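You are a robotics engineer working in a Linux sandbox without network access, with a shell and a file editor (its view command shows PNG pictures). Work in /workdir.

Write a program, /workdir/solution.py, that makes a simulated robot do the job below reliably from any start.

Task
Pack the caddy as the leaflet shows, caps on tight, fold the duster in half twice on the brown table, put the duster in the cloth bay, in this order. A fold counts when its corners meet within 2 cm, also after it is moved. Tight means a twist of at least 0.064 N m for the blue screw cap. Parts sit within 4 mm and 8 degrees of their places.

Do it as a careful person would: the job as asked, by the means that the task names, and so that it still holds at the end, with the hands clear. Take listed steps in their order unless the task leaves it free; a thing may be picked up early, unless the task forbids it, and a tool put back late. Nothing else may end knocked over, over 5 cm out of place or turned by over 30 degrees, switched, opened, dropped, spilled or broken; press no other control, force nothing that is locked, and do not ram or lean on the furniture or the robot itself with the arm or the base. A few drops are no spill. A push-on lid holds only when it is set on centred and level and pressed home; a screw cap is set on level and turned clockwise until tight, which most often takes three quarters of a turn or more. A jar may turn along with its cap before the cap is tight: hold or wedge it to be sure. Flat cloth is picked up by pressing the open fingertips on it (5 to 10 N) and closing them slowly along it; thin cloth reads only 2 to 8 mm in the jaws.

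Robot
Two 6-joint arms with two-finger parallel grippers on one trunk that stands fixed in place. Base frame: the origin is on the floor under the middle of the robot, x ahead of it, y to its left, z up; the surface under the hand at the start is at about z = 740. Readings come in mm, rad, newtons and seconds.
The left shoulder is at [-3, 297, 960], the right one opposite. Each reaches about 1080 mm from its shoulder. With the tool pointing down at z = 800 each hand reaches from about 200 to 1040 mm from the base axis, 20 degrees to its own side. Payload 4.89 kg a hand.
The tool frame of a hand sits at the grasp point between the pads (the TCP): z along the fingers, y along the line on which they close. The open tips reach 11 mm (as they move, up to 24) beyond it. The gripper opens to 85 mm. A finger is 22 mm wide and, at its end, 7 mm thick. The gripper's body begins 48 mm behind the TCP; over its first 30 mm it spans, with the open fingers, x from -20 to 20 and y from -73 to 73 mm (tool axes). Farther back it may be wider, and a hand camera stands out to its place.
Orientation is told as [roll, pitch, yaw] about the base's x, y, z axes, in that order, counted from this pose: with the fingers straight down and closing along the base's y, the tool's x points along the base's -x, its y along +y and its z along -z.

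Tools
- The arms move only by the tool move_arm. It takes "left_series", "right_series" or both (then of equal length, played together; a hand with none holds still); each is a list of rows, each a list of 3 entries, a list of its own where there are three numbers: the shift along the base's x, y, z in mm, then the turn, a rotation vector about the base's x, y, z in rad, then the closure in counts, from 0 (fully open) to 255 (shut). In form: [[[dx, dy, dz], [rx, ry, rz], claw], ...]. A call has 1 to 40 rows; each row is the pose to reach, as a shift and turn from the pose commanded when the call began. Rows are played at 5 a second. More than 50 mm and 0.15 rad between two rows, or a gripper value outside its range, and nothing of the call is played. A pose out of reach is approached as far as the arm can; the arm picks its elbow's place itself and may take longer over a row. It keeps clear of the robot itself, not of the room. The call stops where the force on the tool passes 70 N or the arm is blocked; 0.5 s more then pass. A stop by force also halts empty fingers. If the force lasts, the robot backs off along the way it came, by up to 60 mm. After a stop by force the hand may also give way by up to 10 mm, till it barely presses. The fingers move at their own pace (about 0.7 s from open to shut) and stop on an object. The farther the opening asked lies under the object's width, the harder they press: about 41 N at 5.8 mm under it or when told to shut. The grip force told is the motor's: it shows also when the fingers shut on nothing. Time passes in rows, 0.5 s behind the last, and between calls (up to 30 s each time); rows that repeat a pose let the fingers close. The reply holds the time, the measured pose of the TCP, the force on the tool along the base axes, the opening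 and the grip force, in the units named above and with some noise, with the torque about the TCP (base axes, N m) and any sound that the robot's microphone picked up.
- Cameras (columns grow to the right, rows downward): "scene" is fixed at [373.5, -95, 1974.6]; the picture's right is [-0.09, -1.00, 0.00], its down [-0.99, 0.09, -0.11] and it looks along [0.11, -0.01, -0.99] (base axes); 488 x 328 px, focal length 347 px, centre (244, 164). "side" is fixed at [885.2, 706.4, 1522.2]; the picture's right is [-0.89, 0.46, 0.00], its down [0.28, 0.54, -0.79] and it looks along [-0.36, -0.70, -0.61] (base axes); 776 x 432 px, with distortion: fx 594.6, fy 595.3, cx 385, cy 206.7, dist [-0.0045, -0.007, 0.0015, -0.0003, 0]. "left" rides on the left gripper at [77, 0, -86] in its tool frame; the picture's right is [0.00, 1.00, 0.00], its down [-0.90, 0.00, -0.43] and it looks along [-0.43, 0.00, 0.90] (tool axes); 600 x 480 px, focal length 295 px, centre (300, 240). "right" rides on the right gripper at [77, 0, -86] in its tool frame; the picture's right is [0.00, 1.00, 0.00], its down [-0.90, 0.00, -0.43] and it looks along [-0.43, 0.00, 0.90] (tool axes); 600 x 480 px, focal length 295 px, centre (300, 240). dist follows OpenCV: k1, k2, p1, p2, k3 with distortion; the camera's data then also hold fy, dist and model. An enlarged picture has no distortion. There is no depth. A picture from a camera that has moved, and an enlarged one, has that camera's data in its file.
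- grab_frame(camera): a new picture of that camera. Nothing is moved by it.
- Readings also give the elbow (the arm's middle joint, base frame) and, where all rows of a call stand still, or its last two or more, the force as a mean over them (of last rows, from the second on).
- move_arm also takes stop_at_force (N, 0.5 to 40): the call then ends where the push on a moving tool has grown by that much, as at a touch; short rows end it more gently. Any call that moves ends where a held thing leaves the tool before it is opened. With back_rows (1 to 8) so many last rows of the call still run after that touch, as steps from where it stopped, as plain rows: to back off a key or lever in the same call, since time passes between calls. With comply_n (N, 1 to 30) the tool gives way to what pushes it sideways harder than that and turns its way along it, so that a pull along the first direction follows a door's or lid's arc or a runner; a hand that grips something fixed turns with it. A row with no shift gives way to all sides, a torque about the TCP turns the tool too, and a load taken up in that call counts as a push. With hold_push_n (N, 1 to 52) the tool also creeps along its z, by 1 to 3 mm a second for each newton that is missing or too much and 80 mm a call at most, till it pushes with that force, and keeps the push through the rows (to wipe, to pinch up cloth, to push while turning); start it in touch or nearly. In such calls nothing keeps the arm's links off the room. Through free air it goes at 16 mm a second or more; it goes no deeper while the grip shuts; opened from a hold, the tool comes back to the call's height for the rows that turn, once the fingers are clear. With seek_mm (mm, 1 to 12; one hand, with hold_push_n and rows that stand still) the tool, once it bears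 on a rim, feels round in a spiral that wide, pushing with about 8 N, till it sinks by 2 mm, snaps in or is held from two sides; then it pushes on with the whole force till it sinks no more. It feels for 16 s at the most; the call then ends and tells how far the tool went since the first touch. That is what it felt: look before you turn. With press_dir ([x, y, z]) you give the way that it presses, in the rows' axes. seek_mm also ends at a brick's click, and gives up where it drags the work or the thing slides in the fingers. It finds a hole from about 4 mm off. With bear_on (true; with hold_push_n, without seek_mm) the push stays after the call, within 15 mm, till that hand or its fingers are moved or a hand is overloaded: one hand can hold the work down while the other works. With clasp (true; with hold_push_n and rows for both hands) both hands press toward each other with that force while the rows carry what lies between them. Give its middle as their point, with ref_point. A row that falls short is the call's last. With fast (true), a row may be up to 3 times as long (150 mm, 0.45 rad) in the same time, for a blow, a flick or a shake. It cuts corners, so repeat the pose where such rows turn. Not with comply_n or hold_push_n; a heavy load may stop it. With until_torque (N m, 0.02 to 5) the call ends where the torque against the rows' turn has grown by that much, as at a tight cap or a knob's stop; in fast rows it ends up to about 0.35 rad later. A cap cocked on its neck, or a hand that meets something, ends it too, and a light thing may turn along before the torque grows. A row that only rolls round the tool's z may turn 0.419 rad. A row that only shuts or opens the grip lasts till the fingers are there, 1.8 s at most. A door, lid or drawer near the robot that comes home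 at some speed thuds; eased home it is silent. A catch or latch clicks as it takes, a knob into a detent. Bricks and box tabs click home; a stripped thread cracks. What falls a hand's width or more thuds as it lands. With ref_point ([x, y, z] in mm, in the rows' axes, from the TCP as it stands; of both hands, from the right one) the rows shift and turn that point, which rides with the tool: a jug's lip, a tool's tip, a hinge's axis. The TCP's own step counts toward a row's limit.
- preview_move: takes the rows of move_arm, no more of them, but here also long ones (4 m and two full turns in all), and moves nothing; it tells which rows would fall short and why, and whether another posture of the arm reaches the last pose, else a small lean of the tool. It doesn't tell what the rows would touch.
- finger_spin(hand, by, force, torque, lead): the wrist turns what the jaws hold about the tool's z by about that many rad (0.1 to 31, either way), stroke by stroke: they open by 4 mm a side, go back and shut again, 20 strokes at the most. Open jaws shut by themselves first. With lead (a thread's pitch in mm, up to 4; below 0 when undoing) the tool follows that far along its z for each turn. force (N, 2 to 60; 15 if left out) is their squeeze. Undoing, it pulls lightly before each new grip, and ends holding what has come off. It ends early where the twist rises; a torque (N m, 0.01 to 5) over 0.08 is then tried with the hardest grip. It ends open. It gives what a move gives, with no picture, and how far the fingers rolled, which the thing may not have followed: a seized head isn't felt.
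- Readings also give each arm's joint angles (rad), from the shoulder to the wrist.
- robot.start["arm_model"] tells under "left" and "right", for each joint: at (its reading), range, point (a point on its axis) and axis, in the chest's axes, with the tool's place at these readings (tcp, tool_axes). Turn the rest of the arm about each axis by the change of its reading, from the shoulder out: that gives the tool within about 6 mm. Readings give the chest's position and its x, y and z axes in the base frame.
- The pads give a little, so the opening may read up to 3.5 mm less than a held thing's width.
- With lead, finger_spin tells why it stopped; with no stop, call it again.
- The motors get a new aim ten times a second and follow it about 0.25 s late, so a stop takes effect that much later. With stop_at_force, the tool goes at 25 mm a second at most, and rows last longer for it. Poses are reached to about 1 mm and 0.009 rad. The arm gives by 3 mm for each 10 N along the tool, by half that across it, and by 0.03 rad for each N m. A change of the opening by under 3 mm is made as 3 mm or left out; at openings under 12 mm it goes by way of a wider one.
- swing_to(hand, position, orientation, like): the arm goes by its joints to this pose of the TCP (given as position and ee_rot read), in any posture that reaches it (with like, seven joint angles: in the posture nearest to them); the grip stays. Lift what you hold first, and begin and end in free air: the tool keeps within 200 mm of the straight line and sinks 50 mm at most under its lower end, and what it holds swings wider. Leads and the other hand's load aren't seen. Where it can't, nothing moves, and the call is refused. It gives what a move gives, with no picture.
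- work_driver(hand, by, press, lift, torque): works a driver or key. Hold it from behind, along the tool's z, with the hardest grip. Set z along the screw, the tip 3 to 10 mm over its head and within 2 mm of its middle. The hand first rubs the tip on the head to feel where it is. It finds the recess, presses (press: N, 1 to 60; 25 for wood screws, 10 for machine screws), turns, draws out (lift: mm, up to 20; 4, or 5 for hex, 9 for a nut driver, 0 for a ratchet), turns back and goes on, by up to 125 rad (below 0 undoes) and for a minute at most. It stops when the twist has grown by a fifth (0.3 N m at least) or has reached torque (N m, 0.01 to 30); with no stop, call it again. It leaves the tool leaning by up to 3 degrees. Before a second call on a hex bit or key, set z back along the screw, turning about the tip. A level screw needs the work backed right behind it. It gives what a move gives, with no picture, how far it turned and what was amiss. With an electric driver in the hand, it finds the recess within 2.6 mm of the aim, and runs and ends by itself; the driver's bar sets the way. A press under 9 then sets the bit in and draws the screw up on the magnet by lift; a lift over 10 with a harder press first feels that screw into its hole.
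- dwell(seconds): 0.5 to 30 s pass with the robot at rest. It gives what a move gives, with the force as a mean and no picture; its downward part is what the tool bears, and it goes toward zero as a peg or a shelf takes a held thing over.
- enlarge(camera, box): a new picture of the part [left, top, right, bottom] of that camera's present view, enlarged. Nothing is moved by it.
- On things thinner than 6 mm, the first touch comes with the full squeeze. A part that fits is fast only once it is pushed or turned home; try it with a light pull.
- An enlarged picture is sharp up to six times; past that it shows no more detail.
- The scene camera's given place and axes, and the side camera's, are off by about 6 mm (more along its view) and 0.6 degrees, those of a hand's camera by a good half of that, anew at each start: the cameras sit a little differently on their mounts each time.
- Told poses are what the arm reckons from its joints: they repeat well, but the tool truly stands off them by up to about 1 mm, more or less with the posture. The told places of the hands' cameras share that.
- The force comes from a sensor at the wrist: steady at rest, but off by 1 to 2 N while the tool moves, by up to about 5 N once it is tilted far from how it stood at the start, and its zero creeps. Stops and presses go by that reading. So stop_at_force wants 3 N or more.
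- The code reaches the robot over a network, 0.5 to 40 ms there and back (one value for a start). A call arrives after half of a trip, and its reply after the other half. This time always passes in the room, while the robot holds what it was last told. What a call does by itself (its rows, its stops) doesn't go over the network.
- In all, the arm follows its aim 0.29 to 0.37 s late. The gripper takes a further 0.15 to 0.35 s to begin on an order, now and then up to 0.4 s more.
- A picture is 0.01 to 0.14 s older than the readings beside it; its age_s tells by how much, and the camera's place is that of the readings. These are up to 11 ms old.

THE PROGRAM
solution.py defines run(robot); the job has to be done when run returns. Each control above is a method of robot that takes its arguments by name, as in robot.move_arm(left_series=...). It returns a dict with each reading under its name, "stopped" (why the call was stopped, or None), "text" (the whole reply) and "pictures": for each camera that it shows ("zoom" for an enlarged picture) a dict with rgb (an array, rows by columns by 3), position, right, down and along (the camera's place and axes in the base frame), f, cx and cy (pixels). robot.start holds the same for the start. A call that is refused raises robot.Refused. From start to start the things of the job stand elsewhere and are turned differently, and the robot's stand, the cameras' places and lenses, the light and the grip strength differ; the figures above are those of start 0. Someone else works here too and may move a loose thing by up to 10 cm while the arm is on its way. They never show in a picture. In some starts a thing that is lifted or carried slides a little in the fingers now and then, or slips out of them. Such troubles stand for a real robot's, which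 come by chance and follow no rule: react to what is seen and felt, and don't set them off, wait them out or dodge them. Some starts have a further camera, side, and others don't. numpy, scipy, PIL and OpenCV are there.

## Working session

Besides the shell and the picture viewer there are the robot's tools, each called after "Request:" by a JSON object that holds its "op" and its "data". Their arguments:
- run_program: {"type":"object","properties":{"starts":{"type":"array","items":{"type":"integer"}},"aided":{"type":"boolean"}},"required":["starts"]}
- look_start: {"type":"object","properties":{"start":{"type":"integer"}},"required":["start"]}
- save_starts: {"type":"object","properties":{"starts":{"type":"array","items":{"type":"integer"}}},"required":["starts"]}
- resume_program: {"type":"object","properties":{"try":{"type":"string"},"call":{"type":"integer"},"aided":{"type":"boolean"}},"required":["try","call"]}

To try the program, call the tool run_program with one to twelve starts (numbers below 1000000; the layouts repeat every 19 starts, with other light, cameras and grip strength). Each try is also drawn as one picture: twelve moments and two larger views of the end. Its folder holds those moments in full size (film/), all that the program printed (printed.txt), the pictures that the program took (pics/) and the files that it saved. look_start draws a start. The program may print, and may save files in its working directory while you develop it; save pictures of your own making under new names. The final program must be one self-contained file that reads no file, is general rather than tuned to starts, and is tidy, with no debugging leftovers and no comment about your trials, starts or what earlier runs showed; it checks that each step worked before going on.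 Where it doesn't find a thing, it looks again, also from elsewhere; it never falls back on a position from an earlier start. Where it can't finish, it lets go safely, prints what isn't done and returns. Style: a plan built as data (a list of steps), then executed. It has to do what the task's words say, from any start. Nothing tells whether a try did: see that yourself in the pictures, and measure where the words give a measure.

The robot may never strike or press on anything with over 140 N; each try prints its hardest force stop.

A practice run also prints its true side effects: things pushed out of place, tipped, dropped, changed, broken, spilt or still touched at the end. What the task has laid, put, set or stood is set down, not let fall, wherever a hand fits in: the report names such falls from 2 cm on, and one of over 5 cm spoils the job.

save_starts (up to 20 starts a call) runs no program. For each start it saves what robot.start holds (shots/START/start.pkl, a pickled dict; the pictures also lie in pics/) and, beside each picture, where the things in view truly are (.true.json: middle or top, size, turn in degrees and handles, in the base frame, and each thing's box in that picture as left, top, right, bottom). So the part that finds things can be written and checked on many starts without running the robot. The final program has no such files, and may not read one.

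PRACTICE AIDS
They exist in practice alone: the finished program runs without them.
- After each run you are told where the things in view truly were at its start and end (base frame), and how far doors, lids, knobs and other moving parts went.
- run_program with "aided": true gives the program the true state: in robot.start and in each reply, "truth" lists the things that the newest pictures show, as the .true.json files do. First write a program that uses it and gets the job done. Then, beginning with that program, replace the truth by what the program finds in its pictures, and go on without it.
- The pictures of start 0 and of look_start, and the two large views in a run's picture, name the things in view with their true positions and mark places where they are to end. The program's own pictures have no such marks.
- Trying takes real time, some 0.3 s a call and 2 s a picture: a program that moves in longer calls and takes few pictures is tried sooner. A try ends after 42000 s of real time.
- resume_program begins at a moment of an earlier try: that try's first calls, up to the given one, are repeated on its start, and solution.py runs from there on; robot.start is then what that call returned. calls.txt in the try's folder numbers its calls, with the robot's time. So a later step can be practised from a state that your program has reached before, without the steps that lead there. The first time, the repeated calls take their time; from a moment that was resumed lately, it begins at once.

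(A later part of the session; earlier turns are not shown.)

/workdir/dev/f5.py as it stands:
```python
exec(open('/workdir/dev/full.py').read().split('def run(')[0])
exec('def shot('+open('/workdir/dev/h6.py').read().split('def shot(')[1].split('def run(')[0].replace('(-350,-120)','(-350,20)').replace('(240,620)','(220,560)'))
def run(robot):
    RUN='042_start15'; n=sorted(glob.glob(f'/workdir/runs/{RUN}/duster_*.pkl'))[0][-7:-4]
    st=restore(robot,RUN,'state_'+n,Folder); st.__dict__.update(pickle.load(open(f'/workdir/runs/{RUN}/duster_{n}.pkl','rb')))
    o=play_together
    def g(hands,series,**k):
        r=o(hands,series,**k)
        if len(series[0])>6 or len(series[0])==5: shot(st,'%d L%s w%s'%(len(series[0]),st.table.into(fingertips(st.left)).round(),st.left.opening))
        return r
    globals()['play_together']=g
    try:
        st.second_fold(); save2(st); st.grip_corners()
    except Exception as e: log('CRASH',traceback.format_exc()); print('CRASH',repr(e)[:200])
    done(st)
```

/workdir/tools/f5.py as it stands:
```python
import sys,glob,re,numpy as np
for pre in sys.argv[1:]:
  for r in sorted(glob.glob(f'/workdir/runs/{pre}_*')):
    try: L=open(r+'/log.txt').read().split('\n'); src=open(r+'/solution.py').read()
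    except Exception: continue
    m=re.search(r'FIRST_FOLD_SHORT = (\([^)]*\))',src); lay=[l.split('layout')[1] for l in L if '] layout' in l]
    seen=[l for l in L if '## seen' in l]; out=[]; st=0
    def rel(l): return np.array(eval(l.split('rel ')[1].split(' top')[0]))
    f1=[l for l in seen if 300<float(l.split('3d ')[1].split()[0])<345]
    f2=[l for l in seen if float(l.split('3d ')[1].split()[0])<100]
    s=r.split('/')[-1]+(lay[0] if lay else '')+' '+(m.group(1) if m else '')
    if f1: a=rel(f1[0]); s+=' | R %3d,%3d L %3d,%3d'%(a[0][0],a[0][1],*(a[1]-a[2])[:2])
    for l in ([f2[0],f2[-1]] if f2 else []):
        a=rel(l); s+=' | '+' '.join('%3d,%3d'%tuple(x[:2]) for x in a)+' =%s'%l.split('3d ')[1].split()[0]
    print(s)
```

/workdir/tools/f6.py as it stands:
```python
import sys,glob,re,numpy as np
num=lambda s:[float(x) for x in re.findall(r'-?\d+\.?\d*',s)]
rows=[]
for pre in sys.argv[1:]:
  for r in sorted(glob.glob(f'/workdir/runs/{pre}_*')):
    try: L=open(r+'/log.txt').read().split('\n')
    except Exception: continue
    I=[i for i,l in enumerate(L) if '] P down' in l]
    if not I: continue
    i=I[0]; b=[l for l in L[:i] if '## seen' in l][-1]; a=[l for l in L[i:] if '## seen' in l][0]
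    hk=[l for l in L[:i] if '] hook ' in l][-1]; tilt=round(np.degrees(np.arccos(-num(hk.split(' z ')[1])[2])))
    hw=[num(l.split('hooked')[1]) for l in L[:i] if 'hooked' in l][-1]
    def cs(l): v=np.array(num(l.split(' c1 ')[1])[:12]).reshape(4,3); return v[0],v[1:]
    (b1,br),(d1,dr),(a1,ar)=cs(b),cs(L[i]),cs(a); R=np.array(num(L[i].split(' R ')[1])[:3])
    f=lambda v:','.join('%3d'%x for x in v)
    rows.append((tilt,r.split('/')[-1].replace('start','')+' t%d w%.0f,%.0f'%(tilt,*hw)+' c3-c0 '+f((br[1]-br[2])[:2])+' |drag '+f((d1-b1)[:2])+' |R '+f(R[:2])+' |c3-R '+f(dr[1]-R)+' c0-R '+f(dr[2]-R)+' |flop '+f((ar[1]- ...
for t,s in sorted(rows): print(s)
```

Request:
{"op": "run_program", "data": {"starts": [73,64,48,59,67,111,100,58,107,109,101,112], "aided": true}}

```text
start 73: the program ran to its end; ended at 834 s after 351 calls; force stops 0; side effects: none; picture: runs/069_start73/film.png
truly, at the start (base frame, mm): dropper bottle middle [422.0, -198.0, 785.0], turned 20.0 degrees; red spray can middle [451.0, -320.0, 793.0], turned 176.0 degrees; dust blower middle [451.0, -407.0, 796.0], turned -81.0 degrees; polish jar middle [456.0, -488.0, 764.0], turned -88.0 degrees; swab tube middle [440.0, -551.0, 778.0], turned -160.0 degrees; soft dusting brush middle [342.0, -503.0, 759.0], turned -3.0 degrees; stiff flux brush middle [378.0, -506.0, 759.0], turned -3.0 degrees; blue screw cap middle [355.0, -201.0, 750.0], turned -77.0 degrees; red snap cap middle [360.0, -322.0, 755.0], turned 147.0 degrees; green push cap middle [344.0, -389.0, 748.0], turned -6.0 degrees; duster middle [528.0, 26.0, 741.0], its own corners [[337.0, 167.0, 742.0], [388.0, -153.0, 741.0], [708.0, -109.0, 741.0], [658.0, 210.0, 741.0]], 100% lying open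; brown table top [644.0, -220.0, 740.0], turned -90.0 degrees; cloth bay top [609.0, -333.0, 746.0], turned -90.0 degrees; brush rest middle [361.0, -490.0, 749.0], turned -93.0 degrees; teal caddy middle [609.0, -410.0, 766.0], turned -90.0 degrees
truly, at the end (base frame, mm): dropper bottle middle [541.0, -479.0, 791.0], turned -8.0 degrees; red spray can middle [542.0, -550.0, 799.0], turned 176.0 degrees; dust blower middle [609.0, -479.0, 802.0], turned -70.0 degrees; polish jar middle [609.0, -551.0, 770.0], turned -98.0 degrees; swab tube middle [678.0, -550.0, 784.0], turned -160.0 degrees; soft dusting brush middle [680.0, -459.0, 816.0], turned -61.0 degrees; stiff flux brush middle [679.0, -502.0, 816.0], turned -10.0 degrees; blue screw cap middle [541.0, -479.0, 831.0], turned -105.0 degrees; red snap cap middle [542.0, -550.0, 844.0], turned 147.0 degrees; green push cap middle [678.0, -550.0, 820.0], turned -6.0 degrees; duster middle [611.0, -331.0, 751.0], its own corners [[693.0, -404.0, 751.0], [685.0, -400.0, 748.0], [689.0, -402.0, 750.0], [679.0, -403.0, 753.0]], 26% lying open; brown table top [644.0, -220.0, 740.0], turned -90.0 degrees; cloth bay top [609.0, -333.0, 746.0], turned -90.0 degrees; cleaning kit leaflet middle [850.0, -360.0, 873.0], turned -97.0 degrees; teal caddy middle [609.0, -410.0, 766.0], turned -90.0 degrees; mailer right outer wall middle [456.0, 530.0, 741.0], turned to -0.0 degrees (shut 90.0, open 0.0)
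truly, parts that move: mailer right outer wall turns from 90 (shut) to 0 (open) degrees: -0 at the start, -0 to -0 on the way, -0 at the end; mailer right wall top turns from 90 (shut) to 0 (open) degrees: 0 at the start, 0 to 0 on the way, 0 at the end; mailer right front ear turns from 90 (shut) to 0 (open) degrees: -0 at the start, -0 to -0 on the way, -0 at the end

start 64: the program ran to its end; ended at 910 s after 393 calls; force stops 0; side effects: none; picture: runs/069_start64/film.png
truly, at the start (base frame, mm): dropper bottle middle [461.0, -157.0, 785.0], turned -103.0 degrees; red spray can middle [311.0, -93.0, 793.0], turned 116.0 degrees; dust blower middle [427.0, -336.0, 796.0], turned -159.0 degrees; polish jar middle [452.0, -419.0, 764.0], turned -75.0 degrees; swab tube middle [486.0, -579.0, 778.0], turned 178.0 degrees; soft dusting brush middle [340.0, -473.0, 759.0], turned -8.0 degrees; stiff flux brush middle [376.0, -478.0, 759.0], turned -8.0 degrees; blue screw cap middle [468.0, -216.0, 750.0], turned -124.0 degrees; red snap cap middle [345.0, -271.0, 755.0], turned 174.0 degrees; green push cap middle [337.0, -332.0, 748.0], turned 151.0 degrees; duster middle [533.0, 80.0, 741.0], its own corners [[368.0, 249.0, 742.0], [367.0, -74.0, 741.0], [690.0, -82.0, 741.0], [691.0, 241.0, 741.0]], 100% lying open; brown table top [644.0, -170.0, 740.0], turned -90.0 degrees; cloth bay top [609.0, -283.0, 746.0], turned -90.0 degrees; brush rest middle [361.0, -461.0, 749.0], turned -98.0 degrees; teal caddy middle [609.0, -360.0, 766.0], turned -90.0 degrees; label middle [552.0, 375.0, 815.0], turned -90.0 degrees
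truly, at the end (base frame, mm): dropper bottle middle [542.0, -428.0, 791.0], turned -124.0 degrees; red spray can middle [542.0, -501.0, 799.0], turned 116.0 degrees; dust blower middle [609.0, -428.0, 802.0], turned -160.0 degrees; polish jar middle [610.0, -501.0, 770.0], turned -75.0 degrees; swab tube middle [676.0, -501.0, 784.0], turned 179.0 degrees; soft dusting brush middle [679.0, -408.0, 816.0], turned 5.0 degrees; stiff flux brush middle [679.0, -452.0, 816.0], turned 54.0 degrees; blue screw cap middle [542.0, -428.0, 831.0], turned -145.0 degrees; red snap cap middle [542.0, -501.0, 844.0], turned 175.0 degrees; green push cap middle [676.0, -501.0, 820.0], turned 153.0 degrees; duster middle [605.0, -284.0, 751.0], its own corners [[688.0, -360.0, 751.0], [683.0, -350.0, 747.0], [685.0, -354.0, 748.0], [688.0, -355.0, 750.0]], 27% lying open; brown table top [644.0, -170.0, 740.0], turned -90.0 degrees; cloth bay top [609.0, -283.0, 746.0], turned -90.0 degrees; cleaning kit leaflet middle [830.0, -310.0, 873.0], turned -89.0 degrees; teal caddy middle [609.0, -360.0, 766.0], turned -90.0 degrees; label middle [552.0, 375.0, 815.0], turned -90.0 degrees
truly, parts that move: mailer right inner wall turns from 90 (shut) to 0 (open) degrees: 0 at the start, 0 to 0 on the way, 0 at the end; mailer right wall top turns from 90 (shut) to 0 (open) degrees: 0 at the start, 0 to 0 on the way, 0 at the end
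Could not stand the black brush in the right socket: the black brush slipped out of the jaws.
Could not stand the blue brush in the left socket: the blue brush slipped out of the jaws.

start 48: the program ran to its end; ended at 829 s after 359 calls; force stops 0; side effects: none; picture: runs/069_start48/film.png
truly, at the start (base frame, mm): dropper bottle middle [426.0, -310.0, 785.0], turned -79.0 degrees; red spray can middle [434.0, -378.0, 793.0], turned -79.0 degrees; dust blower middle [431.0, -478.0, 796.0], turned -79.0 degrees; polish jar middle [352.0, -247.0, 764.0], turned 94.0 degrees; swab tube middle [491.0, -689.0, 778.0], turned -55.0 degrees; soft dusting brush middle [352.0, -608.0, 759.0], turned -13.0 degrees; stiff flux brush middle [387.0, -616.0, 759.0], turned -13.0 degrees; blue screw cap middle [494.0, -236.0, 750.0], turned 42.0 degrees; red snap cap middle [349.0, -320.0, 755.0], turned -10.0 degrees; green push cap middle [335.0, -394.0, 748.0], turned -100.0 degrees; duster middle [554.0, -30.0, 741.0], its own corners [[378.0, 128.0, 742.0], [397.0, -195.0, 741.0], [720.0, -182.0, 741.0], [701.0, 141.0, 741.0]], 100% lying open; brown table top [644.0, -270.0, 740.0], turned -90.0 degrees; cloth bay top [609.0, -383.0, 746.0], turned -90.0 degrees; brush rest middle [373.0, -597.0, 749.0], turned -103.0 degrees; teal caddy middle [609.0, -460.0, 766.0], turned -90.0 degrees; cleaning kit leaflet middle [841.0, -428.0, 873.0], turned -88.0 degrees
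truly, at the end (base frame, mm): dropper bottle middle [541.0, -528.0, 791.0], turned -136.0 degrees; red spray can middle [541.0, -600.0, 799.0], turned -78.0 degrees; dust blower middle [609.0, -528.0, 802.0], turned -79.0 degrees; polish jar middle [609.0, -600.0, 770.0], turned 94.0 degrees; swab tube middle [678.0, -600.0, 784.0], turned -55.0 degrees; soft dusting brush middle [679.0, -509.0, 816.0], turned -56.0 degrees; stiff flux brush middle [679.0, -552.0, 816.0], turned -44.0 degrees; blue screw cap middle [541.0, -528.0, 831.0], turned -15.0 degrees; red snap cap middle [541.0, -600.0, 844.0], turned -10.0 degrees; green push cap middle [678.0, -600.0, 820.0], turned -100.0 degrees; duster middle [603.0, -384.0, 751.0], its own corners [[685.0, -461.0, 747.0], [684.0, -447.0, 747.0], [686.0, -454.0, 748.0], [688.0, -453.0, 749.0]], 27% lying open; brown table top [644.0, -270.0, 740.0], turned -90.0 degrees; cloth bay top [609.0, -383.0, 746.0], turned -90.0 degrees; cleaning kit leaflet middle [841.0, -428.0, 873.0], turned -88.0 degrees; teal caddy middle [609.0, -460.0, 766.0], turned -90.0 degrees; mailer right outer wall middle [456.0, 480.0, 741.0], turned to -0.0 degrees (shut 90.0, open 0.0)
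truly, parts that move: mailer right outer wall turns from 90 (shut) to 0 (open) degrees: -0 at the start, -0 to -0 on the way, -0 at the end; mailer right front ear turns from 90 (shut) to 0 (open) degrees: -0 at the start, -0 to -0 on the way, -0 at the end; mailer right wall top turns from 90 (shut) to 0 (open) degrees: 0 at the start, 0 to 0 on the way, 0 at the end

start 59: the program ran to its end; ended at 811 s after 351 calls; force stops 0; side effects: none; picture: runs/069_start59/film.png
truly, at the start (base frame, mm): dropper bottle middle [447.0, -169.0, 785.0], turned -148.0 degrees; red spray can middle [425.0, -260.0, 793.0], turned -79.0 degrees; dust blower middle [445.0, -377.0, 796.0], turned -66.0 degrees; polish jar middle [442.0, -506.0, 764.0], turned -73.0 degrees; swab tube middle [500.0, -574.0, 778.0], turned 102.0 degrees; soft dusting brush middle [337.0, -445.0, 759.0], turned 5.0 degrees; stiff flux brush middle [373.0, -442.0, 759.0], turned 5.0 degrees; blue screw cap middle [382.0, -158.0, 750.0], turned 176.0 degrees; red snap cap middle [341.0, -270.0, 755.0], turned -101.0 degrees; green push cap middle [371.0, -337.0, 748.0], turned -84.0 degrees; duster middle [538.0, 67.0, 741.0], its own corners [[350.0, 212.0, 742.0], [394.0, -109.0, 741.0], [715.0, -72.0, 741.0], [671.0, 249.0, 741.0]], 100% lying open; brown table top [644.0, -170.0, 740.0], turned -90.0 degrees; cloth bay top [609.0, -283.0, 746.0], turned -90.0 degrees; brush rest middle [355.0, -428.0, 749.0], turned -85.0 degrees; teal caddy middle [609.0, -360.0, 766.0], turned -90.0 degrees; cleaning kit leaflet middle [859.0, -245.0, 873.0], turned -87.0 degrees
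truly, at the end (base frame, mm): dropper bottle middle [542.0, -427.0, 791.0], turned -147.0 degrees; red spray can middle [542.0, -500.0, 799.0], turned -78.0 degrees; dust blower middle [609.0, -428.0, 802.0], turned -66.0 degrees; polish jar middle [609.0, -499.0, 770.0], turned -73.0 degrees; swab tube middle [677.0, -499.0, 784.0], turned 103.0 degrees; soft dusting brush middle [680.0, -408.0, 816.0], turned -75.0 degrees; stiff flux brush middle [679.0, -452.0, 816.0], turned -8.0 degrees; blue screw cap middle [542.0, -427.0, 831.0], turned 177.0 degrees; red snap cap middle [542.0, -500.0, 844.0], turned -102.0 degrees; green push cap middle [677.0, -499.0, 820.0], turned -84.0 degrees; duster middle [611.0, -278.0, 751.0], its own corners [[696.0, -350.0, 749.0], [687.0, -348.0, 747.0], [695.0, -347.0, 748.0], [698.0, -342.0, 748.0]], 27% lying open; brown table top [644.0, -170.0, 740.0], turned -90.0 degrees; cloth bay top [609.0, -283.0, 746.0], turned -90.0 degrees; cleaning kit leaflet middle [859.0, -245.0, 873.0], turned -87.0 degrees; teal caddy middle [609.0, -360.0, 766.0], turned -90.0 degrees; label middle [552.0, 375.0, 815.0], turned -90.0 degrees
truly, parts that move: mailer right inner wall turns from 90 (shut) to 0 (open) degrees: 0 at the start, 0 to 0 on the way, 0 at the end; mailer right wall top turns from 90 (shut) to 0 (open) degrees: 0 at the start, 0 to 0 on the way, 0 at the end

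start 67: the program ran to its end; ended at 835 s after 355 calls; force stops 0; side effects: none; picture: runs/069_start67/film.png
truly, at the start (base frame, mm): dropper bottle middle [426.0, -310.0, 785.0], turned -79.0 degrees; red spray can middle [434.0, -378.0, 793.0], turned -79.0 degrees; dust blower middle [431.0, -478.0, 796.0], turned -79.0 degrees; polish jar middle [352.0, -247.0, 764.0], turned 94.0 degrees; swab tube middle [491.0, -689.0, 778.0], turned -55.0 degrees; soft dusting brush middle [352.0, -608.0, 759.0], turned -13.0 degrees; stiff flux brush middle [387.0, -616.0, 759.0], turned -13.0 degrees; blue screw cap middle [494.0, -236.0, 750.0], turned 42.0 degrees; red snap cap middle [349.0, -320.0, 755.0], turned -10.0 degrees; green push cap middle [335.0, -394.0, 748.0], turned -100.0 degrees; duster middle [554.0, -30.0, 741.0], its own corners [[378.0, 128.0, 742.0], [397.0, -195.0, 741.0], [720.0, -182.0, 741.0], [701.0, 141.0, 741.0]], 100% lying open; brown table top [644.0, -270.0, 740.0], turned -90.0 degrees; cloth bay top [609.0, -383.0, 746.0], turned -90.0 degrees; brush rest middle [373.0, -597.0, 749.0], turned -103.0 degrees; label middle [552.0, 275.0, 815.0], turned -90.0 degrees; label feeder middle [595.0, 275.0, 777.0], turned -90.0 degrees
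truly, at the end (base frame, mm): dropper bottle middle [541.0, -528.0, 791.0], turned -78.0 degrees; red spray can middle [540.0, -599.0, 799.0], turned -79.0 degrees; dust blower middle [609.0, -528.0, 802.0], turned -79.0 degrees; polish jar middle [609.0, -600.0, 770.0], turned 94.0 degrees; swab tube middle [677.0, -601.0, 784.0], turned -55.0 degrees; soft dusting brush middle [679.0, -509.0, 816.0], turned -59.0 degrees; stiff flux brush middle [679.0, -552.0, 816.0], turned 13.0 degrees; blue screw cap middle [541.0, -528.0, 831.0], turned 40.0 degrees; red snap cap middle [540.0, -599.0, 844.0], turned -10.0 degrees; green push cap middle [677.0, -601.0, 820.0], turned -100.0 degrees; duster middle [606.0, -382.0, 751.0], its own corners [[688.0, -458.0, 751.0], [684.0, -447.0, 747.0], [686.0, -453.0, 748.0], [689.0, -456.0, 749.0]], 27% lying open; brown table top [644.0, -270.0, 740.0], turned -90.0 degrees; cloth bay top [609.0, -383.0, 746.0], turned -90.0 degrees; cleaning kit leaflet middle [841.0, -428.0, 873.0], turned -88.0 degrees; teal caddy middle [609.0, -460.0, 766.0], turned -90.0 degrees; mailer right outer wall middle [456.0, 480.0, 741.0], turned to -0.0 degrees (shut 90.0, open 0.0)
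truly, parts that move: mailer right outer wall turns from 90 (shut) to 0 (open) degrees: -0 at the start, -0 to -0 on the way, -0 at the end; mailer right front ear turns from 90 (shut) to 0 (open) degrees: -0 at the start, -0 to -0 on the way, -0 at the end; mailer right wall top turns from 90 (shut) to 0 (open) degrees: 0 at the start, 0 to 0 on the way, 0 at the end

start 111: the program ran to its end; ended at 1008 s after 430 calls; force stops 0; side effects: none; picture: runs/069_start111/film.png
truly, at the start (base frame, mm): dropper bottle middle [422.0, -198.0, 785.0], turned 20.0 degrees; red spray can middle [451.0, -320.0, 793.0], turned 176.0 degrees; dust blower middle [451.0, -407.0, 796.0], turned -81.0 degrees; polish jar middle [456.0, -488.0, 764.0], turned -88.0 degrees; swab tube middle [440.0, -551.0, 778.0], turned -160.0 degrees; soft dusting brush middle [342.0, -503.0, 759.0], turned -3.0 degrees; stiff flux brush middle [378.0, -506.0, 759.0], turned -3.0 degrees; blue screw cap middle [355.0, -201.0, 750.0], turned -77.0 degrees; red snap cap middle [360.0, -322.0, 755.0], turned 147.0 degrees; green push cap middle [344.0, -389.0, 748.0], turned -6.0 degrees; duster middle [528.0, 26.0, 741.0], its own corners [[337.0, 167.0, 742.0], [388.0, -153.0, 741.0], [708.0, -109.0, 741.0], [658.0, 210.0, 741.0]], 100% lying open; brown table top [644.0, -220.0, 740.0], turned -90.0 degrees; cloth bay top [609.0, -333.0, 746.0], turned -90.0 degrees; brush rest middle [361.0, -490.0, 749.0], turned -93.0 degrees; teal caddy middle [609.0, -410.0, 766.0], turned -90.0 degrees
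truly, at the end (base frame, mm): dropper bottle middle [540.0, -479.0, 791.0], turned 5.0 degrees; red spray can middle [541.0, -549.0, 799.0], turned 179.0 degrees; dust blower middle [610.0, -478.0, 802.0], turned -85.0 degrees; polish jar middle [610.0, -551.0, 770.0], turned -88.0 degrees; swab tube middle [677.0, -550.0, 784.0], turned -160.0 degrees; soft dusting brush middle [679.0, -459.0, 816.0], turned -55.0 degrees; stiff flux brush middle [679.0, -503.0, 816.0], turned -6.0 degrees; blue screw cap middle [540.0, -479.0, 831.0], turned -94.0 degrees; red snap cap middle [541.0, -549.0, 844.0], turned 147.0 degrees; green push cap middle [677.0, -550.0, 820.0], turned -5.0 degrees; duster middle [602.0, -334.0, 751.0], its own corners [[686.0, -407.0, 749.0], [680.0, -398.0, 747.0], [687.0, -402.0, 747.0], [688.0, -402.0, 749.0]], 27% lying open; brown table top [644.0, -220.0, 740.0], turned -90.0 degrees; cloth bay top [609.0, -333.0, 746.0], turned -90.0 degrees; cleaning kit leaflet middle [850.0, -360.0, 873.0], turned -97.0 degrees; teal caddy middle [609.0, -410.0, 766.0], turned -90.0 degrees; mailer right outer wall middle [456.0, 530.0, 741.0], turned to -0.0 degrees (shut 90.0, open 0.0)
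truly, parts that move: mailer right outer wall turns from 90 (shut) to 0 (open) degrees: -0 at the start, -0 to -0 on the way, -0 at the end; mailer right wall top turns from 90 (shut) to 0 (open) degrees: 0 at the start, 0 to 0 on the way, 0 at the end; mailer right front ear turns from 90 (shut) to 0 (open) degrees: -0 at the start, -0 to -0 on the way, -0 at the end
Could not stand the dust blower in its pocket: the dust blower slipped out of the jaws.
Could not stand the dust blower in its pocket: the hand cannot get at the dust blower.
Could not stand the dust blower in its pocket: the dust blower slipped out of the jaws.
Could not stand the blue brush in the left socket: the blue brush slipped out of the jaws.

start 100: the program ran to its end; ended at 902 s after 379 calls; force stops 0; side effects: none; picture: runs/069_start100/film.png
truly, at the start (base frame, mm): dropper bottle middle [490.0, -253.0, 785.0], turned -91.0 degrees; red spray can middle [410.0, -316.0, 793.0], turned -112.0 degrees; dust blower middle [463.0, -393.0, 796.0], turned -94.0 degrees; polish jar middle [505.0, -501.0, 764.0], turned -76.0 degrees; swab tube middle [474.0, -586.0, 778.0], turned 179.0 degrees; soft dusting brush middle [390.0, -510.0, 759.0], turned -2.0 degrees; stiff flux brush middle [426.0, -512.0, 759.0], turned -2.0 degrees; blue screw cap middle [426.0, -248.0, 750.0], turned 37.0 degrees; red snap cap middle [378.0, -186.0, 755.0], turned -165.0 degrees; green push cap middle [385.0, -390.0, 748.0], turned -117.0 degrees; duster middle [568.0, 45.0, 741.0], its own corners [[392.0, 204.0, 742.0], [411.0, -119.0, 741.0], [733.0, -107.0, 741.0], [715.0, 215.0, 741.0]], 100% lying open; brown table top [694.0, -220.0, 740.0], turned -90.0 degrees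; cloth bay top [659.0, -333.0, 746.0], turned -90.0 degrees; brush rest middle [410.0, -496.0, 749.0], turned -92.0 degrees; label middle [602.0, 325.0, 815.0], turned -90.0 degrees; teal caddy middle [659.0, -410.0, 766.0], turned -90.0 degrees
truly, at the end (base frame, mm): dropper bottle middle [592.0, -478.0, 791.0], turned -98.0 degrees; red spray can middle [592.0, -551.0, 799.0], turned -111.0 degrees; dust blower middle [659.0, -478.0, 802.0], turned -95.0 degrees; polish jar middle [659.0, -550.0, 770.0], turned -75.0 degrees; swab tube middle [727.0, -550.0, 784.0], turned 179.0 degrees; soft dusting brush middle [730.0, -458.0, 816.0], turned -28.0 degrees; stiff flux brush middle [729.0, -502.0, 816.0], turned -6.0 degrees; blue screw cap middle [592.0, -478.0, 831.0], turned 33.0 degrees; red snap cap middle [592.0, -551.0, 844.0], turned -165.0 degrees; green push cap middle [727.0, -550.0, 820.0], turned -118.0 degrees; duster middle [650.0, -335.0, 751.0], its own corners [[737.0, -403.0, 752.0], [734.0, -392.0, 747.0], [737.0, -400.0, 748.0], [738.0, -402.0, 750.0]], 27% lying open; brown table top [694.0, -220.0, 740.0], turned -90.0 degrees; cloth bay top [659.0, -333.0, 746.0], turned -90.0 degrees; cleaning kit leaflet middle [917.0, -297.0, 873.0], turned -91.0 degrees; teal caddy middle [659.0, -410.0, 766.0], turned -90.0 degrees; mailer right front ear middle [417.0, 539.0, 741.0], turned to -0.0 degrees (shut 90.0, open 0.0)
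truly, parts that move: mailer right outer wall turns from 90 (shut) to 0 (open) degrees: -0 at the start, -0 to -0 on the way, -0 at the end; mailer front wall turns from 90 (shut) to 0 (open) degrees: 0 at the start, 0 to 0 on the way, 0 at the end; mailer right front ear turns from 90 (shut) to 0 (open) degrees: -0 at the start, -0 to -0 on the way, -0 at the end; mailer right wall top turns from 90 (shut) to 0 (open) degrees: 0 at the start, 0 to 0 on the way, 0 at the end
Could not stand the blue brush in the left socket: the blue brush slipped out of the jaws.

start 58: the program ran to its end; ended at 930 s after 405 calls; force stops 0; side effects: none; picture: runs/069_start58/film.png
truly, at the start (base frame, mm): dropper bottle middle [515.0, -220.0, 785.0], turned 104.0 degrees; red spray can middle [499.0, -285.0, 793.0], turned -97.0 degrees; dust blower middle [504.0, -374.0, 796.0], turned -99.0 degrees; polish jar middle [503.0, -467.0, 764.0], turned -89.0 degrees; swab tube middle [515.0, -548.0, 778.0], turned -178.0 degrees; soft dusting brush middle [380.0, -454.0, 759.0], turned 5.0 degrees; stiff flux brush middle [416.0, -451.0, 759.0], turned 5.0 degrees; blue screw cap middle [461.0, -177.0, 750.0], turned -1.0 degrees; red snap cap middle [403.0, -265.0, 755.0], turned -92.0 degrees; green push cap middle [402.0, -334.0, 748.0], turned 150.0 degrees; duster middle [589.0, 70.0, 741.0], its own corners [[439.0, 253.0, 742.0], [410.0, -69.0, 741.0], [731.0, -105.0, 741.0], [760.0, 217.0, 741.0]], 100% lying open; brown table top [694.0, -170.0, 740.0], turned -90.0 degrees; cloth bay top [659.0, -283.0, 746.0], turned -90.0 degrees; brush rest middle [398.0, -438.0, 749.0], turned -85.0 degrees; teal caddy middle [659.0, -360.0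, 766.0], turned -90.0 degrees; label middle [602.0, 375.0, 815.0], turned -90.0 degrees
truly, at the end (base frame, mm): dropper bottle middle [592.0, -428.0, 791.0], turned 61.0 degrees; red spray can middle [591.0, -500.0, 799.0], turned -97.0 degrees; dust blower middle [660.0, -428.0, 802.0], turned -88.0 degrees; polish jar middle [659.0, -500.0, 770.0], turned -94.0 degrees; swab tube middle [728.0, -501.0, 784.0], turned -178.0 degrees; soft dusting brush middle [729.0, -408.0, 816.0], turned -85.0 degrees; stiff flux brush middle [729.0, -452.0, 816.0], turned -5.0 degrees; blue screw cap middle [592.0, -428.0, 831.0], turned -42.0 degrees; red snap cap middle [591.0, -500.0, 844.0], turned -74.0 degrees; green push cap middle [728.0, -501.0, 820.0], turned 145.0 degrees; duster middle [647.0, -290.0, 751.0], its own corners [[738.0, -353.0, 749.0], [734.0, -345.0, 747.0], [736.0, -348.0, 748.0], [739.0, -345.0, 749.0]], 26% lying open; brown table top [694.0, -170.0, 740.0], turned -90.0 degrees; cloth bay top [659.0, -283.0, 746.0], turned -90.0 degrees; cleaning kit leaflet middle [889.0, -353.0, 873.0], turned -90.0 degrees; teal caddy middle [659.0, -360.0, 766.0], turned -90.0 degrees; mailer right inner wall middle [506.0, 511.0, 741.0], turned to 0.0 degrees (shut 90.0, open 0.0)
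truly, parts that move: mailer right inner wall turns from 90 (shut) to 0 (open) degrees: 0 at the start, 0 to 0 on the way, 0 at the end; mailer right wall top turns from 90 (shut) to 0 (open) degrees: 0 at the start, 0 to 0 on the way, 0 at the end; mailer right outer wall turns from 90 (shut) to 0 (open) degrees: -0 at the start, -0 to -0 on the way, -0 at the end; mailer right front ear turns from 90 (shut) to 0 (open) degrees: -0 at the start, -0 to -0 on the way, -0 at the end
Could not stand the polish jar in its pocket: the polish jar slipped out of the jaws.
Could not press the red cap on the spray can: the red cap slipped out of the jaws.
Could not stand the black brush in the right socket: the black brush slipped out of the jaws.

start 107: the program ran to its end; ended at 838 s after 353 calls; force stops 0; side effects: none; picture: runs/069_start107/film.png
truly, at the start (base frame, mm): dropper bottle middle [580.0, -298.0, 785.0], turned -116.0 degrees; red spray can middle [547.0, -406.0, 793.0], turned -128.0 degrees; dust blower middle [590.0, -515.0, 796.0], turned -100.0 degrees; polish jar middle [600.0, -629.0, 764.0], turned 131.0 degrees; swab tube middle [560.0, -739.0, 778.0], turned 141.0 degrees; soft dusting brush middle [481.0, -615.0, 759.0], turned 6.0 degrees; stiff flux brush middle [517.0, -612.0, 759.0], turned 6.0 degrees; blue screw cap middle [519.0, -305.0, 750.0], turned -83.0 degrees; red snap cap middle [492.0, -727.0, 755.0], turned -5.0 degrees; green push cap middle [498.0, -472.0, 748.0], turned -100.0 degrees; duster middle [683.0, -79.0, 741.0], its own corners [[513.0, 85.0, 742.0], [521.0, -238.0, 741.0], [844.0, -237.0, 741.0], [837.0, 86.0, 741.0]], 100% lying open; brown table top [794.0, -320.0, 740.0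], turned -90.0 degrees; cloth bay top [759.0, -433.0, 746.0], turned -90.0 degrees; label middle [702.0, 225.0, 815.0], turned -90.0 degrees; wire reel middle [554.0, 245.0, 750.0], turned -90.0 degrees; label feeder middle [745.0, 225.0, 777.0], turned -90.0 degrees
truly, at the end (base frame, mm): dropper bottle middle [692.0, -578.0, 791.0], turned -124.0 degrees; red spray can middle [690.0, -650.0, 799.0], turned -128.0 degrees; dust blower middle [759.0, -577.0, 802.0], turned -100.0 degrees; polish jar middle [760.0, -651.0, 770.0], turned 130.0 degrees; swab tube middle [828.0, -650.0, 784.0], turned 141.0 degrees; soft dusting brush middle [829.0, -559.0, 816.0], turned -96.0 degrees; stiff flux brush middle [829.0, -602.0, 816.0], turned -43.0 degrees; blue screw cap middle [692.0, -578.0, 831.0], turned -87.0 degrees; red snap cap middle [690.0, -650.0, 844.0], turned -5.0 degrees; green push cap middle [828.0, -650.0, 820.0], turned -104.0 degrees; duster middle [749.0, -432.0, 751.0], its own corners [[836.0, -499.0, 751.0], [835.0, -500.0, 747.0], [835.0, -502.0, 749.0], [834.0, -492.0, 750.0]], 26% lying open; brown table top [794.0, -320.0, 740.0], turned -90.0 degrees; cloth bay top [759.0, -433.0, 746.0], turned -90.0 degrees; cleaning kit leaflet middle [982.0, -462.0, 873.0], turned -88.0 degrees; teal caddy middle [759.0, -510.0, 766.0], turned -90.0 degrees; mailer front wall middle [516.0, 560.0, 741.0], turned to 0.0 degrees (shut 90.0, open 0.0)
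truly, parts that move: mailer right front ear turns from 90 (shut) to 0 (open) degrees: -0 at the start, -0 to -0 on the way, -0 at the end; mailer right outer wall turns from 90 (shut) to 0 (open) degrees: -0 at the start, -0 to -0 on the way, -0 at the end; mailer right wall top turns from 90 (shut) to 0 (open) degrees: 0 at the start, 0 to 0 on the way, 0 at the end; mailer front wall turns from 90 (shut) to 0 (open) degrees: 0 at the start, 0 to 0 on the way, 0 at the end; mailer left front ear turns from 90 (shut) to 0 (open) degrees: -0 at the start, -0 to -0 on the way, -0 at the end

start 109: the program ran to its end; ended at 824 s after 348 calls; force stops 0; side effects: none; picture: runs/069_start109/film.png
truly, at the start (base frame, mm): dropper bottle middle [550.0, -209.0, 785.0], turned -4.0 degrees; red spray can middle [476.0, -188.0, 793.0], turned 39.0 degrees; dust blower middle [545.0, -346.0, 796.0], turned -104.0 degrees; polish jar middle [540.0, -460.0, 764.0], turned -78.0 degrees; swab tube middle [531.0, -547.0, 778.0], turned 34.0 degrees; soft dusting brush middle [442.0, -460.0, 759.0], turned -1.0 degrees; stiff flux brush middle [478.0, -461.0, 759.0], turned -1.0 degrees; blue screw cap middle [432.0, -92.0, 750.0], turned 159.0 degrees; red snap cap middle [461.0, -320.0, 755.0], turned -169.0 degrees; green push cap middle [538.0, -273.0, 748.0], turned 119.0 degrees; duster middle [642.0, 82.0, 741.0], its own corners [[473.0, 247.0, 742.0], [479.0, -76.0, 741.0], [802.0, -76.0, 741.0], [796.0, 247.0, 741.0]], 100% lying open; brown table top [744.0, -170.0, 740.0], turned -90.0 degrees; cloth bay top [709.0, -283.0, 746.0], turned -90.0 degrees; brush rest middle [461.0, -446.0, 749.0], turned -91.0 degrees; teal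 caddy middle [709.0, -360.0, 766.0], turned -90.0 degrees
truly, at the end (base frame, mm): dropper bottle middle [641.0, -428.0, 791.0], turned -58.0 degrees; red spray can middle [641.0, -500.0, 799.0], turned 39.0 degrees; dust blower middle [710.0, -428.0, 802.0], turned -103.0 degrees; polish jar middle [710.0, -501.0, 770.0], turned -79.0 degrees; swab tube middle [776.0, -500.0, 784.0], turned 32.0 degrees; soft dusting brush middle [780.0, -409.0, 816.0], turned -57.0 degrees; stiff flux brush middle [779.0, -452.0, 816.0], turned -8.0 degrees; blue screw cap middle [641.0, -428.0, 831.0], turned 105.0 degrees; red snap cap middle [641.0, -500.0, 844.0], turned -174.0 degrees; green push cap middle [776.0, -500.0, 820.0], turned 115.0 degrees; duster middle [703.0, -277.0, 751.0], its own corners [[783.0, -347.0, 751.0], [785.0, -350.0, 747.0], [789.0, -353.0, 748.0], [784.0, -346.0, 750.0]], 27% lying open; brown table top [744.0, -170.0, 740.0], turned -90.0 degrees; cloth bay top [709.0, -283.0, 746.0], turned -90.0 degrees; cleaning kit leaflet middle [948.0, -380.0, 873.0], turned -90.0 degrees; teal caddy middle [709.0, -360.0, 766.0], turned -90.0 degrees; mailer right front ear middle [467.0, 589.0, 741.0], turned to -0.0 degrees (shut 90.0, open 0.0)
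truly, parts that move: mailer right front ear turns from 90 (shut) to 0 (open) degrees: -0 at the start, -0 to -0 on the way, -0 at the end; mailer right inner wall turns from 90 (shut) to 0 (open) degrees: 0 at the start, 0 to 0 on the way, 0 at the end

start 101: the program ran to its end; ended at 839 s after 352 calls; force stops 0; side effects: none; picture: runs/069_start101/film.png
truly, at the start (base frame, mm): dropper bottle middle [539.0, -272.0, 785.0], turned 81.0 degrees; red spray can middle [611.0, -269.0, 793.0], turned -98.0 degrees; dust blower middle [607.0, -384.0, 796.0], turned -81.0 degrees; polish jar middle [597.0, -489.0, 764.0], turned -102.0 degrees; swab tube middle [613.0, -566.0, 778.0], turned 48.0 degrees; soft dusting brush middle [501.0, -515.0, 759.0], turned -2.0 degrees; stiff flux brush middle [537.0, -516.0, 759.0], turned -2.0 degrees; blue screw cap middle [497.0, -115.0, 750.0], turned 8.0 degrees; red snap cap middle [472.0, -322.0, 755.0], turned 77.0 degrees; green push cap middle [516.0, -398.0, 748.0], turned -74.0 degrees; duster middle [704.0, -21.0, 741.0], its own corners [[520.0, 128.0, 742.0], [556.0, -194.0, 741.0], [877.0, -164.0, 741.0], [841.0, 157.0, 741.0]], 100% lying open; brown table top [794.0, -220.0, 740.0], turned -90.0 degrees; cloth bay top [759.0, -333.0, 746.0], turned -90.0 degrees; brush rest middle [520.0, -501.0, 749.0], turned -92.0 degrees; label middle [702.0, 325.0, 815.0], turned -90.0 degrees; wire reel middle [554.0, 345.0, 750.0], turned -90.0 degrees
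truly, at the end (base frame, mm): dropper bottle middle [692.0, -478.0, 791.0], turned 70.0 degrees; red spray can middle [692.0, -550.0, 799.0], turned -97.0 degrees; dust blower middle [760.0, -479.0, 802.0], turned -81.0 degrees; polish jar middle [759.0, -550.0, 770.0], turned -101.0 degrees; swab tube middle [828.0, -550.0, 784.0], turned 48.0 degrees; soft dusting brush middle [830.0, -459.0, 816.0], turned -60.0 degrees; stiff flux brush middle [830.0, -502.0, 816.0], turned 24.0 degrees; blue screw cap middle [692.0, -478.0, 831.0], turned -2.0 degrees; red snap cap middle [692.0, -550.0, 844.0], turned 78.0 degrees; green push cap middle [828.0, -550.0, 820.0], turned -85.0 degrees; duster middle [751.0, -333.0, 751.0], its own corners [[835.0, -402.0, 750.0], [834.0, -398.0, 747.0], [835.0, -403.0, 749.0], [837.0, -395.0, 749.0]], 27% lying open; brown table top [794.0, -220.0, 740.0], turned -90.0 degrees; cloth bay top [759.0, -333.0, 746.0], turned -90.0 degrees; cleaning kit leaflet middle [999.0, -337.0, 873.0], turned -95.0 degrees; teal caddy middle [759.0, -410.0, 766.0], turned -90.0 degrees; mailer right front ear middle [517.0, 539.0, 741.0], turned to -0.0 degrees (shut 90.0, open 0.0)
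truly, parts that move: mailer right front ear turns from 90 (shut) to 0 (open) degrees: -0 at the start, -0 to -0 on the way, -0 at the end; mailer front wall turns from 90 (shut) to 0 (open) degrees: 0 at the start, 0 to 0 on the way, 0 at the end; mailer right outer wall turns from 90 (shut) to 0 (open) degrees: -0 at the start, -0 to -0 on the way, -0 at the end

start 112: the program ran to its end; ended at 878 s after 366 calls; force stops 0; side effects: none; picture: runs/069_start112/film.png
truly, at the start (base frame, mm): dropper bottle middle [563.0, -271.0, 785.0], turned -45.0 degrees; red spray can middle [550.0, -368.0, 793.0], turned -81.0 degrees; dust blower middle [554.0, -477.0, 796.0], turned -87.0 degrees; polish jar middle [556.0, -574.0, 764.0], turned -4.0 degrees; swab tube middle [525.0, -687.0, 778.0], turned 27.0 degrees; soft dusting brush middle [455.0, -563.0, 759.0], turned 4.0 degrees; stiff flux brush middle [490.0, -561.0, 759.0], turned 4.0 degrees; blue screw cap middle [461.0, -249.0, 750.0], turned -167.0 degrees; red snap cap middle [451.0, -333.0, 755.0], turned -28.0 degrees; green push cap middle [480.0, -407.0, 748.0], turned -111.0 degrees; duster middle [611.0, -9.0, 741.0], its own corners [[438.0, 153.0, 742.0], [450.0, -170.0, 741.0], [773.0, -164.0, 741.0], [761.0, 158.0, 741.0]], 100% lying open; brown table top [744.0, -270.0, 740.0], turned -90.0 degrees; cloth bay top [709.0, -383.0, 746.0], turned -90.0 degrees; brush rest middle [472.0, -547.0, 749.0], turned -86.0 degrees; label middle [652.0, 275.0, 815.0], turned -90.0 degrees; wire reel middle [504.0, 295.0, 750.0], turned -90.0 degrees
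truly, at the end (base frame, mm): dropper bottle middle [642.0, -527.0, 791.0], turned -57.0 degrees; red spray can middle [642.0, -601.0, 799.0], turned -86.0 degrees; dust blower middle [709.0, -528.0, 802.0], turned -87.0 degrees; polish jar middle [709.0, -601.0, 770.0], turned -4.0 degrees; swab tube middle [778.0, -601.0, 784.0], turned 25.0 degrees; soft dusting brush middle [779.0, -508.0, 816.0], turned -60.0 degrees; stiff flux brush middle [780.0, -553.0, 816.0], turned -14.0 degrees; blue screw cap middle [642.0, -527.0, 831.0], turned -178.0 degrees; red snap cap middle [642.0, -601.0, 844.0], turned -28.0 degrees; green push cap middle [778.0, -601.0, 821.0], turned -123.0 degrees; duster middle [697.0, -385.0, 752.0], its own corners [[791.0, -449.0, 750.0], [778.0, -449.0, 747.0], [778.0, -452.0, 751.0], [780.0, -439.0, 750.0]], 26% lying open; brown table top [744.0, -270.0, 740.0], turned -90.0 degrees; cloth bay top [709.0, -383.0, 746.0], turned -90.0 degrees; cleaning kit leaflet middle [954.0, -472.0, 873.0], turned -87.0 degrees; teal caddy middle [709.0, -460.0, 766.0], turned -90.0 degrees; wire reel middle [504.0, 295.0, 750.0], turned -90.0 degrees
truly, parts that move: mailer right outer wall turns from 90 (shut) to 0 (open) degrees: -0 at the start, -0 to -0 on the way, -0 at the end; mailer right wall top turns from 90 (shut) to 0 (open) degrees: 0 at the start, 0 to 0 on the way, 0 at the end; mailer right inner wall turns from 90 (shut) to 0 (open) degrees: 0 at the start, 0 to 0 on the way, 0 at the end; mailer right front ear turns from 90 (shut) to 0 (open) degrees: -0 at the start, -0 to -0 on the way, -0 at the end; mailer front wall turns from 90 (shut) to 0 (open) degrees: 0 at the start, 0 to 0 on the way, 0 at the end
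Could not stand the spray can in its pocket: the spray can slipped out of the jaws.
```

```bash
cd /workdir; python tools/f6.py 069 | cut -c5-; python tools/f5.py 069 | sed 's/{} ([^)]*)//; s/069_start//'; for r in runs/069_*; do echo -n "${r#*start}: "; grep "\] CAP" $r/log.txt | awk '{printf "%s%s:%d/%d ", substr($4,3,2),substr($5,1,1),$7,$9} END{print "grip",$13,"tips",$11}'; done
```

```text
111 t30 w4,2 c3-c0   7,  1 |drag   1, -1 |R -11, 34 |c3-R  -9,-28, 22 c0-R   5,-23, 19 |flop  15, -8  14, -6 |end   3, -4  -5, -2   8,  5
48 t30 w7,3 c3-c0   5,  4 |drag  -6, -1 |R  -7, 33 |c3-R  -6,-25, 20 c0-R   3,-24, 21 |flop  13, -9   7,-12 |end   0, -5   0, -1   3, -3
59 t30 w4,2 c3-c0   7,  3 |drag  -6,  2 |R  -3, 35 |c3-R  -7,-23, 18 c0-R   5,-20, 17 |flop  11, -7   4,-10 |end   1, -2   1,  5   6,  5
64 t30 w3,2 c3-c0   9,  1 |drag  -3, -3 |R -10, 36 |c3-R -10,-26, 21 c0-R   4,-23, 19 |flop  17,-10  15,-11 |end   3, -1  -3,  0   9,  2
67 t30 w3,2 c3-c0   5,  3 |drag   9,  1 |R -22, 30 |c3-R  -6,-25, 20 c0-R   4,-23, 20 |flop  17,-10  18,-12 |end   0, -5 -11, -5   0, -5
73 t30 w3,2 c3-c0   6,  3 |drag  -3, -2 |R  -9, 33 |c3-R  -6,-24, 20 c0-R   5,-23, 20 |flop   6, -9   6, -7 |end   1, -3  -9,  0   2,  3
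100 t40 w3,2 c3-c0   7, -2 |drag   4, -2 |R -18, 31 |c3-R  -6,-24, 20 c0-R   8,-17, 15 |flop  23,-11  17,-14 |end  -1, -5  -1, -4   7,  0
58 t40 w8,3 c3-c0   6,  3 |drag  -4, -3 |R  -2, 33 |c3-R  -6,-23, 19 c0-R   5,-22, 19 |flop  11, -6   5, -8 |end   1, -3   3,  4   8,  3
101 t50 w8,2 c3-c0   8,  1 |drag  14, -1 |R -19, 35 |c3-R  -6,-25, 18 c0-R   8,-23, 18 |flop  18, -3  15, -9 |end   2, -3  -7,  7   4,  3
107 t50 w3,2 c3-c0   7,  3 |drag  -7, -1 |R  -4, 35 |c3-R  -3,-21, 19 c0-R   9,-21, 20 |flop   9, -7   4, -8 |end   1, -3   2,  7   9,  6
109 t50 w3,2 c3-c0   7,  1 |drag   5, -2 |R  -5, 34 |c3-R  -4,-23, 17 c0-R   9,-21, 17 |flop   8, -6   2, -6 |end   3, -4  -1,  5   6,  7
112 t50 w3,2 c3-c0   7,  4 |drag  -8,  0 |R  -4, 32 |c3-R  -4,-21, 17 c0-R   7,-22, 19 |flop   5, -5   6, -8 |end  -1, -3  -3,  6   9,  2
100 5  | R  -7,  4 L  -3, -7 |  -1, -5  -1, -4   7,  0 =9 |   3, -8   4,-10   3,-11 =12
101 6  | R  -2,  0 L   1, -9 |   2, -3  -7,  7   4,  3 =19 |   1, -5   3,  3   1, -4 =8
107 12  | R   0,  0 L   3, -7 |   1, -3   2,  7   9,  6 =12 |   0, -2  -1,  8   1,  1 =10
109 14  | R  -2, -1 L   1, -8 |   3, -4  -1,  5   6,  7 =11 |   4, -3  -1,  4  -2,  3 =9
111 16  | R  -5,  2 L  -1, -8 |   3, -4  -5, -2   8,  5 =22 |   7, -4   8, -4   6, -9 =11
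112 17  | R  -1,  1 L   3, -7 |  -1, -3  -3,  6   9,  2 =13 |   0, -3   2, 10  13,  0 =15
48 10  | R  -4,  2 L   4, -5 |   0, -5   0, -1   3, -3 =6 |   2, -7   4, -6   1,-14 =14
58 1  | R  -1,  0 L   2, -6 |   1, -3   3,  4   8,  3 =9 |   2, -3   5,  0   4, -8 =9
59 2  | R   0, -1 L   2, -7 |   1, -2   1,  5   6,  5 =9 |   8,  1  11,  6   9, -2 =13
64 7  | R  -3,  2 L   0, -8 |   3, -1  -3,  0   9,  2 =18 |   2, -4   5, -5   5,-10 =12
67 10  | R  -6,  6 L   2, -5 |   0, -5 -11, -5   0, -5 =17 |   2, -6   5, -9   4,-11 =12
73 16  | R  -2,  0 L   1, -7 |   1, -3  -9,  0   2,  3 =12 |   4, -2  -6, -3   8, -4 =14
100: 08F:348/-94 08F:70/-96 08F:149/-97 08T:138/-94 19T:131/-98 grip 31.70 tips 826.23
101: 08F:149/81 08F:227/79 08F:304/73 08T:292/77 19T:288/70 grip 30.60 tips 826.60
107: 08F:254/-121 08F:338/-122 08F:64/-124 08T:47/-120 19T:37/-125 grip 32.90 tips 824.20
109: 08F:21/-4 08F:101/-9 08F:178/-15 08T:166/-23 19F:163/-53 10T:163/-58 grip 21.90 tips 827.07
111: 08F:112/20 08F:203/16 08F:291/12 08T:277/10 19F:263/5 10T:261/5 grip 29.90 tips 827.70
112: 08F:88/-45 08F:166/-46 08T:249/-49 19T:238/-57 grip 29.90 tips 828.18
48: 08F:338/-80 08F:53/-82 08T:129/-84 19F:121/-108 10T:121/-136 grip 21.90 tips 827.03
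58: 08F:120/102 08F:201/99 08F:278/102 08T:263/95 19F:258/66 10T:258/60 grip 21.70 tips 827.47
59: 08F:178/-147 08F:258/-148 08F:342/-149 08T:333/-145 19T:324/-147 grip 34.90 tips 825.72
64: 08F:195/-104 08F:279/-111 08F:359/-113 08T:344/-111 19T:339/-124 grip 41.50 tips 827.11
67: 08F:334/-77 08F:51/-78 08F:131/-81 08T:121/-75 19T:118/-78 grip 34.20 tips 827.00
73: 08F:112/20 08F:191/19 08F:279/10 08T:264/0 19T:263/-8 grip 45.10 tips 827.01
```

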